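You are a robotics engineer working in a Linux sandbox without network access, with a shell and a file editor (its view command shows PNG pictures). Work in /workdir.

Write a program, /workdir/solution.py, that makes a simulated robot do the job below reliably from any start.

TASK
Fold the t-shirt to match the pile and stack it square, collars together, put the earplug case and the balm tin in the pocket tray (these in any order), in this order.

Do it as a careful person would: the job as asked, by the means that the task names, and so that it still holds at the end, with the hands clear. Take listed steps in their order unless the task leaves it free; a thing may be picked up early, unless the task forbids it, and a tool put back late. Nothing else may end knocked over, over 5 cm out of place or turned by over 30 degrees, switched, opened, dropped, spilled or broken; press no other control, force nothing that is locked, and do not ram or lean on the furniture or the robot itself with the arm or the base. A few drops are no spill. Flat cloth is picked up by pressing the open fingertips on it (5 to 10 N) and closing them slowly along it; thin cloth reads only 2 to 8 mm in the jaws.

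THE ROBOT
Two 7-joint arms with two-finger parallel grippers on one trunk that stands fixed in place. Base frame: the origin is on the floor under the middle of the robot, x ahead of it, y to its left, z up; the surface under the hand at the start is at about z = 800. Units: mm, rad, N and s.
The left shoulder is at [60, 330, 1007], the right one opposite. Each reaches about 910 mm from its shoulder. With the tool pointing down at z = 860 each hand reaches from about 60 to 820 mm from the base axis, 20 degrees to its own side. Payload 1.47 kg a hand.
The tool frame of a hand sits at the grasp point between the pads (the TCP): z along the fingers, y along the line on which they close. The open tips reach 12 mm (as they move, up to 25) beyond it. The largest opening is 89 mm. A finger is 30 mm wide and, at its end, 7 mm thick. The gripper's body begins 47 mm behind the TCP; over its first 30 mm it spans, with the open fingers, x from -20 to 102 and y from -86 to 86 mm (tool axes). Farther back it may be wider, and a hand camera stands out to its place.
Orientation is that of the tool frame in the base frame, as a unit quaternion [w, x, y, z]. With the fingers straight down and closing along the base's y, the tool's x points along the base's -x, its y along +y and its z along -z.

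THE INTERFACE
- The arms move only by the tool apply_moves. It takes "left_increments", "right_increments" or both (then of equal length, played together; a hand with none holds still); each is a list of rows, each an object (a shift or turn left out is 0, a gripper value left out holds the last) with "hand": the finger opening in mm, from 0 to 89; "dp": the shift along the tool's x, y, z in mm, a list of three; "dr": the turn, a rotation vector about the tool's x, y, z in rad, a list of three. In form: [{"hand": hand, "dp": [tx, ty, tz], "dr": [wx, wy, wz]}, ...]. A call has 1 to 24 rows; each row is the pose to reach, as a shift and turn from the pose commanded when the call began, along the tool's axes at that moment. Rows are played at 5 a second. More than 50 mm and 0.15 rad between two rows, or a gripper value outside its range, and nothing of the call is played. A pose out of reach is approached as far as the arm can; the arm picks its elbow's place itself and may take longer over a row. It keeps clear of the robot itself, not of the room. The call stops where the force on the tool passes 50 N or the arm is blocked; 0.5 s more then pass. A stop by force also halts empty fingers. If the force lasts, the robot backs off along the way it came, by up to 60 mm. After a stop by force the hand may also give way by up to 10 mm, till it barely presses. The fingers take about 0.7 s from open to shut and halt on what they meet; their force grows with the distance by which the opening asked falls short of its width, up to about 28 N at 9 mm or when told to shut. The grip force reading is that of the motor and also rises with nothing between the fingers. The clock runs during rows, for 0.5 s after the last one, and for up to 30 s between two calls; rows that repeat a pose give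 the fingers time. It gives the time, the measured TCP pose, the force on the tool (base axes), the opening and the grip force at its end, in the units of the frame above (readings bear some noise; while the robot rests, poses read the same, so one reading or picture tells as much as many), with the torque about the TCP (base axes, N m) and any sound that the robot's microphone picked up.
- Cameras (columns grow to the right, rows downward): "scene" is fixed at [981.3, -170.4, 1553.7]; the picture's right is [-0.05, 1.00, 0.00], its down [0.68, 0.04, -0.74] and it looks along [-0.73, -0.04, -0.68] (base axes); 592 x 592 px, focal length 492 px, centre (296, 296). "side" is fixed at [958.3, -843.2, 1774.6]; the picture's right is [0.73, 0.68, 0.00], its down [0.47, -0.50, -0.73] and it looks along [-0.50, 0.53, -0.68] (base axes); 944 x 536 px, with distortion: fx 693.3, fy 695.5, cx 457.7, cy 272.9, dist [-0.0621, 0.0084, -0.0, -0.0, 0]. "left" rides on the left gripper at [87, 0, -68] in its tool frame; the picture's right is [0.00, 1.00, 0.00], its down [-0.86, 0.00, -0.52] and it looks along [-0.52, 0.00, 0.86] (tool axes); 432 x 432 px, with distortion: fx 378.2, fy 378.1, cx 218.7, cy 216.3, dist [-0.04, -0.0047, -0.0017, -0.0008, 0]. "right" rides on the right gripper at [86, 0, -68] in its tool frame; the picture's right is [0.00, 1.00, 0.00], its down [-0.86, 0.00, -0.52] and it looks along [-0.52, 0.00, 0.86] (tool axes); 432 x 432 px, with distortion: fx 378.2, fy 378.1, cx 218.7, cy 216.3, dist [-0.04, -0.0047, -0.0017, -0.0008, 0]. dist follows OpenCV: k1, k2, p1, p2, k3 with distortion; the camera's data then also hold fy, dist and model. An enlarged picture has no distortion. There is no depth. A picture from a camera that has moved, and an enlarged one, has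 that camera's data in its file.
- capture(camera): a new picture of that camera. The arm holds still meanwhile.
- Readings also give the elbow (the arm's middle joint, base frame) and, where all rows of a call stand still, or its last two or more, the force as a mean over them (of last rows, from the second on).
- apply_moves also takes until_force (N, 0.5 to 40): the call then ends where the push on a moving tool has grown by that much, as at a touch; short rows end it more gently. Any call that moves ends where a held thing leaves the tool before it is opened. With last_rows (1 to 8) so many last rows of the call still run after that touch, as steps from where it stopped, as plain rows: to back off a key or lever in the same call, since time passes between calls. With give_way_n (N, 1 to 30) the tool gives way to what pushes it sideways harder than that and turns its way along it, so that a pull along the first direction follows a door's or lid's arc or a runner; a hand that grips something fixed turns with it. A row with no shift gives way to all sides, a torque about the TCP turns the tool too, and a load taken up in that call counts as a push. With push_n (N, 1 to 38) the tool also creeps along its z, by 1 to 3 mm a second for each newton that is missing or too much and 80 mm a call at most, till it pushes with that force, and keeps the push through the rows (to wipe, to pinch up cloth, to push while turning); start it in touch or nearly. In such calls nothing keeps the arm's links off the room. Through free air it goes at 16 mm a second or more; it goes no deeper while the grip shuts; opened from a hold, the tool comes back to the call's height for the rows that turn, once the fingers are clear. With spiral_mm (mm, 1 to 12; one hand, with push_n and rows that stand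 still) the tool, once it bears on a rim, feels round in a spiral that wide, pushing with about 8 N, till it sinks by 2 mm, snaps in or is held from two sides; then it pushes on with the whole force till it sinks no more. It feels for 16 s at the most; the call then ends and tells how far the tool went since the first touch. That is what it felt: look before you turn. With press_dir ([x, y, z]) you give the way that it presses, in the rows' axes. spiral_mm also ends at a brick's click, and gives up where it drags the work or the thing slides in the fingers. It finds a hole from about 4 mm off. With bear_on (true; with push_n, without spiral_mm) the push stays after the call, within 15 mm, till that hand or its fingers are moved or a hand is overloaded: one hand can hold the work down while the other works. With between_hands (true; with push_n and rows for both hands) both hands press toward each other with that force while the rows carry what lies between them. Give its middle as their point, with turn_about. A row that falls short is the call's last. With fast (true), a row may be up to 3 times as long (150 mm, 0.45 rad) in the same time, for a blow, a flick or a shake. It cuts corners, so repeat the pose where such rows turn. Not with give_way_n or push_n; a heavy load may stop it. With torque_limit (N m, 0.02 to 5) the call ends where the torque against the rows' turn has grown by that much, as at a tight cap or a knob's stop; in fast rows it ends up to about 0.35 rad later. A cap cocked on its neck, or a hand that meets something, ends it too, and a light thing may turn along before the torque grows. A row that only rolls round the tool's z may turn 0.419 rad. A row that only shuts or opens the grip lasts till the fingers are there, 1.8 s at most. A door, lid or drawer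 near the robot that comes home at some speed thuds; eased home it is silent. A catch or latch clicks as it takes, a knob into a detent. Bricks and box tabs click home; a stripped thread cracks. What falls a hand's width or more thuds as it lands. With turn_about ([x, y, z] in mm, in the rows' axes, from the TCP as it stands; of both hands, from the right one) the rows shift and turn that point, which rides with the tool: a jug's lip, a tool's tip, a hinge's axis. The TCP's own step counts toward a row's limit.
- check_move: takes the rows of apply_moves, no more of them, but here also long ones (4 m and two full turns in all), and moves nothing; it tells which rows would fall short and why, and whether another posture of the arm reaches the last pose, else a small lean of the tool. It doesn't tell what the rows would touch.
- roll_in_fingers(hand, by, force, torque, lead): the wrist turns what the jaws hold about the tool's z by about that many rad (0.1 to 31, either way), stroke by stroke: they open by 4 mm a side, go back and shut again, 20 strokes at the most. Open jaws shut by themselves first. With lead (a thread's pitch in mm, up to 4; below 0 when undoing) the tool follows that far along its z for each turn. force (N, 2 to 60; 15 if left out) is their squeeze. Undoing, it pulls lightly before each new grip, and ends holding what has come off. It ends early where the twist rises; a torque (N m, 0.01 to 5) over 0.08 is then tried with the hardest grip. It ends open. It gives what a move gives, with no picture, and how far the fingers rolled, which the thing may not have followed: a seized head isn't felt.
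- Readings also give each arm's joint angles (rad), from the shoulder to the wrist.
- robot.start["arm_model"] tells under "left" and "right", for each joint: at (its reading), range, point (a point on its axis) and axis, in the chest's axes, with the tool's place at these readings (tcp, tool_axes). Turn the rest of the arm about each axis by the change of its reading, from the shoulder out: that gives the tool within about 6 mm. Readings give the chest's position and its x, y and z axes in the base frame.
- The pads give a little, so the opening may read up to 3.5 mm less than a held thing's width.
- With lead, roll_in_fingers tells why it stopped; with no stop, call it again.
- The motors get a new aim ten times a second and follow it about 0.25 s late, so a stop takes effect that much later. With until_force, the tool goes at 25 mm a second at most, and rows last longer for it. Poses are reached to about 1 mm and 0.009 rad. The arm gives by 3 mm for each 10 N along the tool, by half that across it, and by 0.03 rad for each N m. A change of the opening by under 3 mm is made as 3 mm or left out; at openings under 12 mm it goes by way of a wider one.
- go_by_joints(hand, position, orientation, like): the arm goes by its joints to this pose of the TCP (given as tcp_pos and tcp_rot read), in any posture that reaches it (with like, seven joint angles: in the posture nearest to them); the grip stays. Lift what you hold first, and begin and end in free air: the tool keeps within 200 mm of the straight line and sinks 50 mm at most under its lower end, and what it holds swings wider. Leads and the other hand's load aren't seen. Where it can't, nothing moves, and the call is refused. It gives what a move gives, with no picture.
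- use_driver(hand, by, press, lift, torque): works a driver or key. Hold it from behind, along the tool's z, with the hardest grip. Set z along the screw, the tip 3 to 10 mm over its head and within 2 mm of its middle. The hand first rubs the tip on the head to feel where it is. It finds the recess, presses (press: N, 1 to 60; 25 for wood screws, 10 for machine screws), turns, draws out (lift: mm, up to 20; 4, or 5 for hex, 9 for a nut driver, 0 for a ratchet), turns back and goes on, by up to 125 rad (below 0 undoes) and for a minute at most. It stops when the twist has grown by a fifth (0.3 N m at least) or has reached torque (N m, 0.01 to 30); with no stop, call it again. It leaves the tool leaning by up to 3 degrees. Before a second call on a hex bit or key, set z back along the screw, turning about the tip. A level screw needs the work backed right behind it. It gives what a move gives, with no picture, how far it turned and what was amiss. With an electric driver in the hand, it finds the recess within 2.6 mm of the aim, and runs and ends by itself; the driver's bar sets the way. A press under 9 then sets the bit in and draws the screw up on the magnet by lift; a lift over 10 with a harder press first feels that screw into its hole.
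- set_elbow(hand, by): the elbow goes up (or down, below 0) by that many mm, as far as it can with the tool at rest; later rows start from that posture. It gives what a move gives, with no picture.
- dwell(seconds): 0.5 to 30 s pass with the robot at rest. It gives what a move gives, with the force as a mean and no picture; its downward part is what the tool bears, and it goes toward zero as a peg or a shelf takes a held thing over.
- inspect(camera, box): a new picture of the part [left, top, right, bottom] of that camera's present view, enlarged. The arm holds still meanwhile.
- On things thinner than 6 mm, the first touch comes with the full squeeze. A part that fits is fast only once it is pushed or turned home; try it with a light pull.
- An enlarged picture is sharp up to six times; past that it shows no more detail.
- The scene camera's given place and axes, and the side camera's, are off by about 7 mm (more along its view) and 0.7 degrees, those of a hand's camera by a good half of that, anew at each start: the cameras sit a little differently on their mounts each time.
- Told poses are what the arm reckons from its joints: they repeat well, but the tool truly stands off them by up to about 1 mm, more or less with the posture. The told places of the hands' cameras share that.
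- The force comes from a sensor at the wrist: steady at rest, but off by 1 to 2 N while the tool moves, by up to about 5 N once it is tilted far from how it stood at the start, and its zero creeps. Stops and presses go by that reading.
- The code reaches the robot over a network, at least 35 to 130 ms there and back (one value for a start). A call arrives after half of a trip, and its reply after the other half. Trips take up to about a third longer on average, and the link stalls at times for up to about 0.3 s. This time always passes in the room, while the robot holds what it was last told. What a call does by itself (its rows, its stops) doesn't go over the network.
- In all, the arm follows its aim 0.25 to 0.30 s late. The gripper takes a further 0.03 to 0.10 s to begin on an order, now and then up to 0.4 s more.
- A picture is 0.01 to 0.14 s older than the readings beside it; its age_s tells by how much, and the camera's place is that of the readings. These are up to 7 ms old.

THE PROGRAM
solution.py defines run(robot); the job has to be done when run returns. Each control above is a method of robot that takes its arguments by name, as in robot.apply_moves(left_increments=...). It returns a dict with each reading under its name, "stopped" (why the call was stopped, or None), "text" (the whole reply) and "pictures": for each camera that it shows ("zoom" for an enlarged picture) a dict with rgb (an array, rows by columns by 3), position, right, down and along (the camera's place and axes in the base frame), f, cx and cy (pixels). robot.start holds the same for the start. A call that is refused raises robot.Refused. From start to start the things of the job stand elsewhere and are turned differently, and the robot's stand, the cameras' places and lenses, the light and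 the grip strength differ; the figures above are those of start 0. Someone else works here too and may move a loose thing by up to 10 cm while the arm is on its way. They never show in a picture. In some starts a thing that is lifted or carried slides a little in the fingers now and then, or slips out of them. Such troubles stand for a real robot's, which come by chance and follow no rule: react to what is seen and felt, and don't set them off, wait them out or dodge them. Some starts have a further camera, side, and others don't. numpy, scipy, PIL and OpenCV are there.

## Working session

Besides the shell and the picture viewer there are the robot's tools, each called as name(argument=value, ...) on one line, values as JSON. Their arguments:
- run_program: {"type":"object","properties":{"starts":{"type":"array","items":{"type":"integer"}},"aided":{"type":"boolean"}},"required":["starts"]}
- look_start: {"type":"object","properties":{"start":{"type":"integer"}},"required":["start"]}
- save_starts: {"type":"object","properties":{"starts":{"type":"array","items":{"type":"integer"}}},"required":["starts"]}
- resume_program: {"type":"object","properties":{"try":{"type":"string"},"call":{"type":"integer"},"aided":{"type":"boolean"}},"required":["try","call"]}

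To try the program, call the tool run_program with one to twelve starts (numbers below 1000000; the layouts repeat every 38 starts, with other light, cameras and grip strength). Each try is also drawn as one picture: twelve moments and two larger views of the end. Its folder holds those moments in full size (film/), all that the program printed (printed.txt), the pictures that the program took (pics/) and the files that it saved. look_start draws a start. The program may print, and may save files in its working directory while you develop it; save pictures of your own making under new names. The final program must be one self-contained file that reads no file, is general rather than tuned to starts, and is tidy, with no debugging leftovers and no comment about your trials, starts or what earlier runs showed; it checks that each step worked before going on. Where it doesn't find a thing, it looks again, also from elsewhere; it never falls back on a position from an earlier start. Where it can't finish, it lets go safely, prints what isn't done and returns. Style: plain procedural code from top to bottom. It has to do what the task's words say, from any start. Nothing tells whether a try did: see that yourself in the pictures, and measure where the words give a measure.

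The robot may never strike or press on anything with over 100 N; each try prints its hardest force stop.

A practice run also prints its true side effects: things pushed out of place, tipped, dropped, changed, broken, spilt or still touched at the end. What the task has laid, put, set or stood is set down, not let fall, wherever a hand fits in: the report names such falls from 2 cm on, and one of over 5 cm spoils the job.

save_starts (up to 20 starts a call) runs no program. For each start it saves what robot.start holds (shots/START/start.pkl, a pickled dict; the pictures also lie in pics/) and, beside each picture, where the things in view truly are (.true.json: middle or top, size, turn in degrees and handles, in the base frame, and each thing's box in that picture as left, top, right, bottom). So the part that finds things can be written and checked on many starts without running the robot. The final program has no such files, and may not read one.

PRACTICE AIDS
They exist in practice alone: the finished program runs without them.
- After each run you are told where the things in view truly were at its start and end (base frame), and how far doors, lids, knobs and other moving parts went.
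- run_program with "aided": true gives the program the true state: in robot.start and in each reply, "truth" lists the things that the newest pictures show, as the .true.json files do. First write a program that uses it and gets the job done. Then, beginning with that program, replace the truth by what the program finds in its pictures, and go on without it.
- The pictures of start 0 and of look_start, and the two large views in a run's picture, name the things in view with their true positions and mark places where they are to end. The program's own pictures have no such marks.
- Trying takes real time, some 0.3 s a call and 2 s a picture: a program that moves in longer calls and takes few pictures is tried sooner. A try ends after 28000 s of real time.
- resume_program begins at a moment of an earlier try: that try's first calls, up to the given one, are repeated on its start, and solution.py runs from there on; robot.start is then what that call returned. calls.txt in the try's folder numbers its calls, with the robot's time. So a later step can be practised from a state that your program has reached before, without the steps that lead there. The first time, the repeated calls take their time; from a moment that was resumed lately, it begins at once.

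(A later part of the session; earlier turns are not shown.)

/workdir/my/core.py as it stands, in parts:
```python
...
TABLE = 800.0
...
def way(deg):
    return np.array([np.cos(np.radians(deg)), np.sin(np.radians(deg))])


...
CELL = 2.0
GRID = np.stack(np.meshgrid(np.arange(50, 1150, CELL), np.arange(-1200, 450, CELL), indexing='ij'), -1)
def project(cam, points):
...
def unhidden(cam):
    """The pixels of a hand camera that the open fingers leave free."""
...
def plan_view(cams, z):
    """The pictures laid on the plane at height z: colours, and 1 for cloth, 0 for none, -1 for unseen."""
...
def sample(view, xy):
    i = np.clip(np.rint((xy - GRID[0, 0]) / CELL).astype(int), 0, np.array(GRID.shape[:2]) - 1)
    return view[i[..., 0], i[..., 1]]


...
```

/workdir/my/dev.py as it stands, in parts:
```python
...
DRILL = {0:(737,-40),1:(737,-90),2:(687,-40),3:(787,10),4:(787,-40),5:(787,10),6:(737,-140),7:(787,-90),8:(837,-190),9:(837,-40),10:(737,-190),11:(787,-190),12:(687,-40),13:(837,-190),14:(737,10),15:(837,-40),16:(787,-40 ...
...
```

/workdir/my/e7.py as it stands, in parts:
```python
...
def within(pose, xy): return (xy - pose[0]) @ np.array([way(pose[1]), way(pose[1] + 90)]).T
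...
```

View /tmp/a.png

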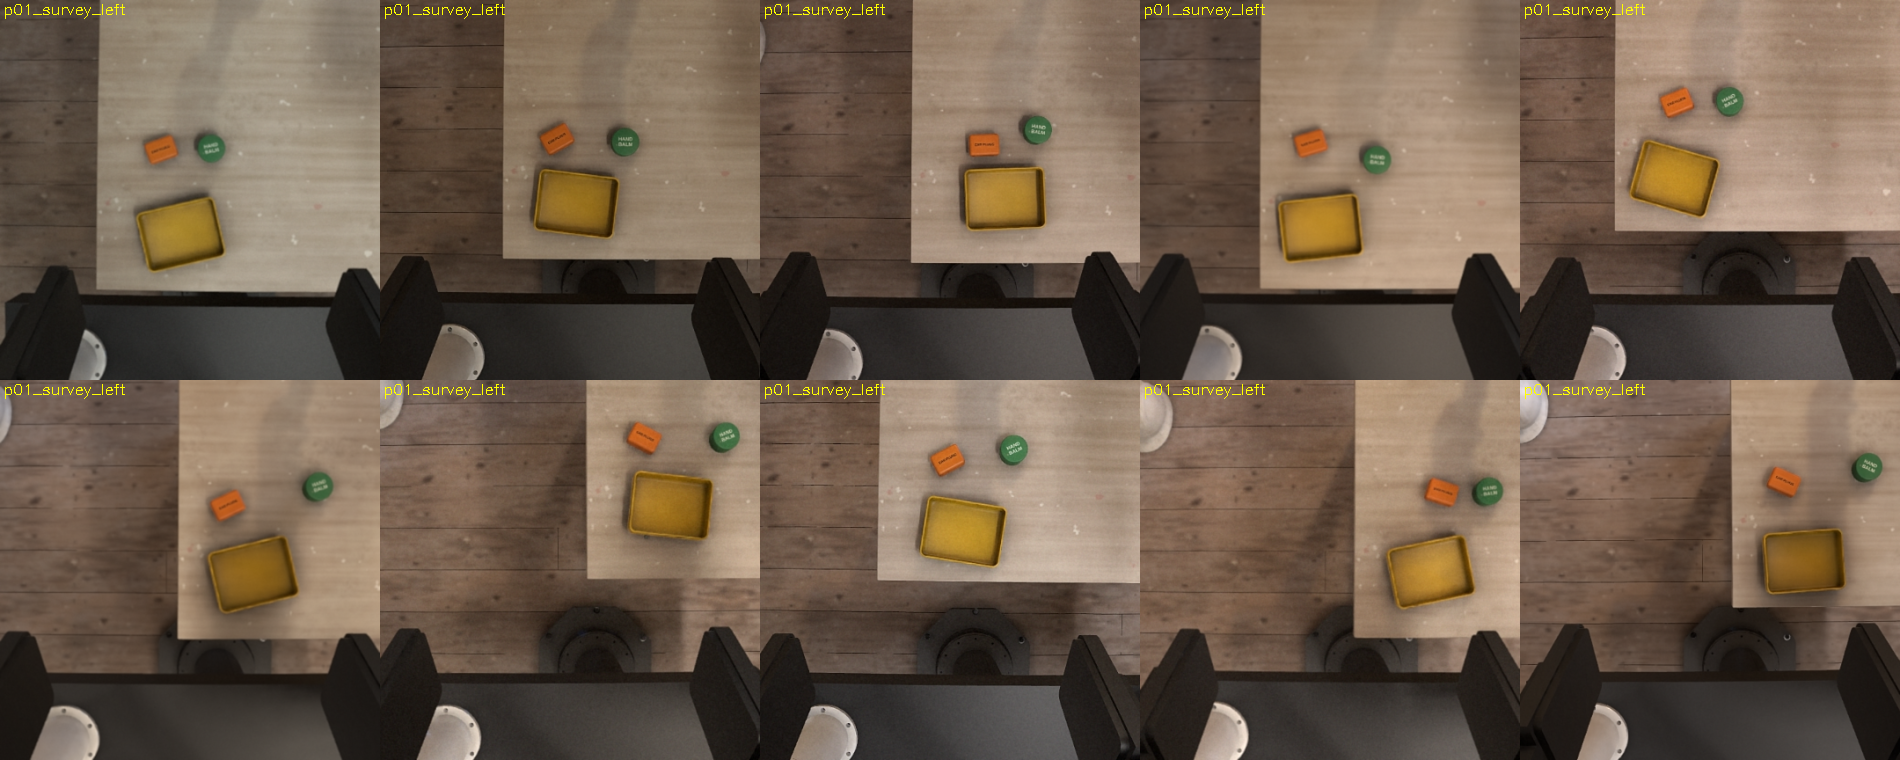

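```bash
cd /workdir; cat > /tmp/t.py <<'E'
import pickle,glob,sys,os
exec(open('my/core.py').read())
np.set_printoptions(precision=2,suppress=True,linewidth=200)
rows={n:[] for n in ('earplug case','balm tin','pocket tray','table','shirt')}
def hsv(px): return cv2.cvtColor(np.uint8([[px]]),cv2.COLOR_RGB2HSV)[0,0]*[2,1/255,1]
cams=[pickle.load(open(f,'rb')) for f in sorted(glob.glob('runs/01[45]_*/p01_survey_left.pkl'))]
import json
for k in range(38):
    st=pickle.load(open(f'shots/{k}/start.pkl','rb'))
    for h in ('left','right'):
        c={a:(np.array(b) if a in('position','right','down','along') else b) for a,b in st['pictures'][h].items()}
        f=glob.glob(f'shots/{k}/pics/*{h}.true.json')
        if not f: continue
        t=json.load(open(f[0])); c['truth']=t if isinstance(t,list) else t.get('things'); cams.append(c)
for c in cams:
    for t in c['truth']:
        if t['name'] in rows:
            p=np.array(t.get('centre',t.get('top')),float); p[2]=820 if 'centre' in t else 804
            ring=p+np.array([[*(14*way(a)),0] for a in range(0,360,20)]); u=project(c,ring).round().astype(int)
            if u.min()<5 or u.max()>425 or not unhidden(c)[u[:,1],u[:,0]].all(): continue
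            rows[t['name']].append(hsv(np.median(c['rgb'][u[:,1],u[:,0]],0)))
            if t['name']=='balm tin':
                u=project(c,p+[50,0,-20]).round().astype(int)
                if 0<u.min() and u.max()<430: rows['table'].append(hsv(c['rgb'][u[1],u[0]]))
for n,r in rows.items():
    if r: r=np.array(r); print(n,len(r),r.min(0),r.max(0))
E
python3 /tmp/t.py
```

```text
earplug case 53 [ 22.     0.77 138.  ] [ 26.     0.88 241.  ]
balm tin 56 [104.     0.34  66.  ] [142.     0.46 143.  ]
pocket tray 72 [36.    0.71 98.  ] [ 44.    0.9 232. ]
table 56 [ 20.     0.02 114.  ] [120.     0.35 219.  ]
```

```bash
cd /workdir; cat > my/things.py <<'E'

# ---------------------------------------------------------------- the small things and the table

THINGS = {        # range of hue, least saturation, height of the top, length, width
    'tray': ((32, 56), 0.6, 825, 130, 100),
    'case': ((8, 31), 0.65, 818, 50, 36),
    'tin': ((85, 160), 0.22, 819, 46, 46)}


def find(name, cam):
    """A thing's middle and the heading of its long side, or None."""
    (low, high), least, z, length, width = THINGS[name]
    hue, saturation, value = np.moveaxis(cv2.cvtColor(cv2.blur(plan_view([cam], z)[0], (2, 2)), cv2.COLOR_RGB2HSV), -1, 0)
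    mask = ((hue >= low / 2) & (hue <= high / 2) & (saturation > 255 * least) & (value > 25)).astype(np.uint8)
    mask = cv2.morphologyEx(cv2.morphologyEx(mask, cv2.MORPH_OPEN, np.ones((2, 2), np.uint8)), cv2.MORPH_CLOSE, np.ones((4, 4), np.uint8), anchor=(2, 2))
    best, found = 20, None
    for outline in cv2.findContours(mask, cv2.RETR_EXTERNAL, cv2.CHAIN_APPROX_NONE)[0]:
        middle, (a, b), angle = cv2.minAreaRect(GRID[outline[:, 0, 1], outline[:, 0, 0]].astype(np.float32))
        misfit = max(abs(max(a, b) - length), abs(min(a, b) - width))
        if misfit < best and cv2.contourArea(outline) * CELL ** 2 > 0.6 * a * b:
            best, found = misfit, (np.array(middle), angle + 90 * (b > a))
    return found


def table_corner(cam, tray):
    """The table's near left corner: where the brightness first drops, going outward from the tray."""
    rgb = plan_view([cam], TABLE)[0]
    gray = np.where(rgb.any(-1) & np.any(np.abs(within(tray, GRID)) > [76, 61], axis=-1), rgb.mean(-1), np.nan)
    corner, steps = tray[0].copy(), np.arange(50, 300, CELL)
    for axis, outward, span in ((1, 90, (-220, 30)), (0, 180, (0, 170))):
        across = np.arange(*span, 4.0)
        seen = sample(gray, corner + across[:, None, None] * way(outward + 90) + steps[None, :, None] * way(outward))
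        drop = np.ma.median(np.ma.masked_invalid(1 - seen[:, 4:] / seen[:, :-4]), axis=0).filled(0)
        if drop.max() < 0.14:
            return None
        first = np.argmax(drop > 0.14)
        corner[axis] += way(outward)[axis] * steps[first + 2 + np.argmax(drop[first:first + 4])]
    return corner
E
cat > /tmp/t.py <<'E'
import pickle,glob,sys,os
exec(open('my/core.py').read()); exec(open('my/dev.py').read()); exec(open('my/e7.py').read()); exec(open('my/things.py').read())
for f in sorted(glob.glob('runs/01[45]_*/p01_survey_left.pkl')):
    c=pickle.load(open(f,'rb')); k=int(f.split('start')[1].split('/')[0]); o=np.array(DRILL[k%38])-[480.,0]
    T={t['name'].split()[-1]:t for t in c['truth']}; out=[]
    for n in THINGS:
        x=find(n,c); t=T[n]
        out+=[n,x and x[0]-t.get('centre',t.get('top'))[:2], x and round((x[1]-t['yaw']+90)%180-90)]
    tc=table_corner(c,find('tray',c))
    print(k,*out,tc if tc is None else tc-o)
E
python3 /tmp/t.py
```

```text
103 tray [ 1. -3.] -1 case [-2. -5.] -2 tin [-3. -4.] -57 [ -1. 248.]
76 tray [6. 7.] 0 case [4. 5.] 1 tin [5. 5.] 45 [  4. 258.]
77 tray [3. 6.] 0 case [1. 4.] -2 tin [1. 6.] -83 [ -2. 256.]
78 tray [5. 9.] 1 case [3. 8.] -1 tin [4. 8.] 5 [  2. 263.]
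81 tray [2. 5.] 0 case [-2.  4.] 0 tin [0. 5.] 64 [  1. 257.]
82 tray [10.  8.] -1 case [10.  7.] -1 tin [9. 6.] 26 [  7. 263.]
84 tray [10. 12.] 0 case [ 8. 12.] 0 tin [ 9. 12.] -22 [ 12. 263.]
85 tray [ 4. 13.] -1 case [ 1. 11.] -2 tin [ 0. 12.] 65 [ -0. 263.]
86 tray [7. 3.] 0 case [4. 1.] 0 tin [4. 1.] -7 [  5. 255.]
87 tray [6. 5.] 0 case [4. 5.] 1 tin [4. 7.] 25 [  3. 258.]
103 tray [ 1. -3.] -1 case [-2. -5.] -2 tin [-3. -4.] 78 [ -1. 248.]
76 tray [6. 7.] 0 case [4. 4.] 1 tin [4. 4.] -90 [  4. 258.]
77 tray [3. 6.] 0 case [1. 4.] -2 tin [1. 5.] 7 [ -2. 256.]
78 tray [5. 9.] 1 case [3. 8.] -1 tin [4. 8.] 5 [  2. 263.]
81 tray [2. 4.] 0 case [-2.  4.] 0 tin [0. 5.] 64 [  1. 258.]
82 tray [10.  8.] 0 case [10.  7.] -1 tin [11.  5.] -19 [  7. 263.]
84 tray [10. 12.] 0 case [ 8. 12.] 0 tin [ 9. 12.] -22 [  8. 263.]
85 tray [ 4. 13.] -1 case [ 1. 11.] -2 tin [ 0. 12.] 65 [  4. 265.]
86 tray [7. 3.] 0 case [4. 1.] 0 tin [4. 1.] -7 [  7. 255.]
87 tray [6. 5.] 0 case [4. 5.] -3 tin [4. 7.] 25 [  3. 256.]
```

```bash
cd /workdir; python3 my/pv.py /tmp/a.png 4 0.95 -50,560,-800,200,803 015_start77:p13* 015_start103:p14* 015_start81:p13* 015_start87:p13* 015_start77:p06* 015_start103:p06* 015_start81:p06* 015_start87:p06*
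```

```text
(no output)
```

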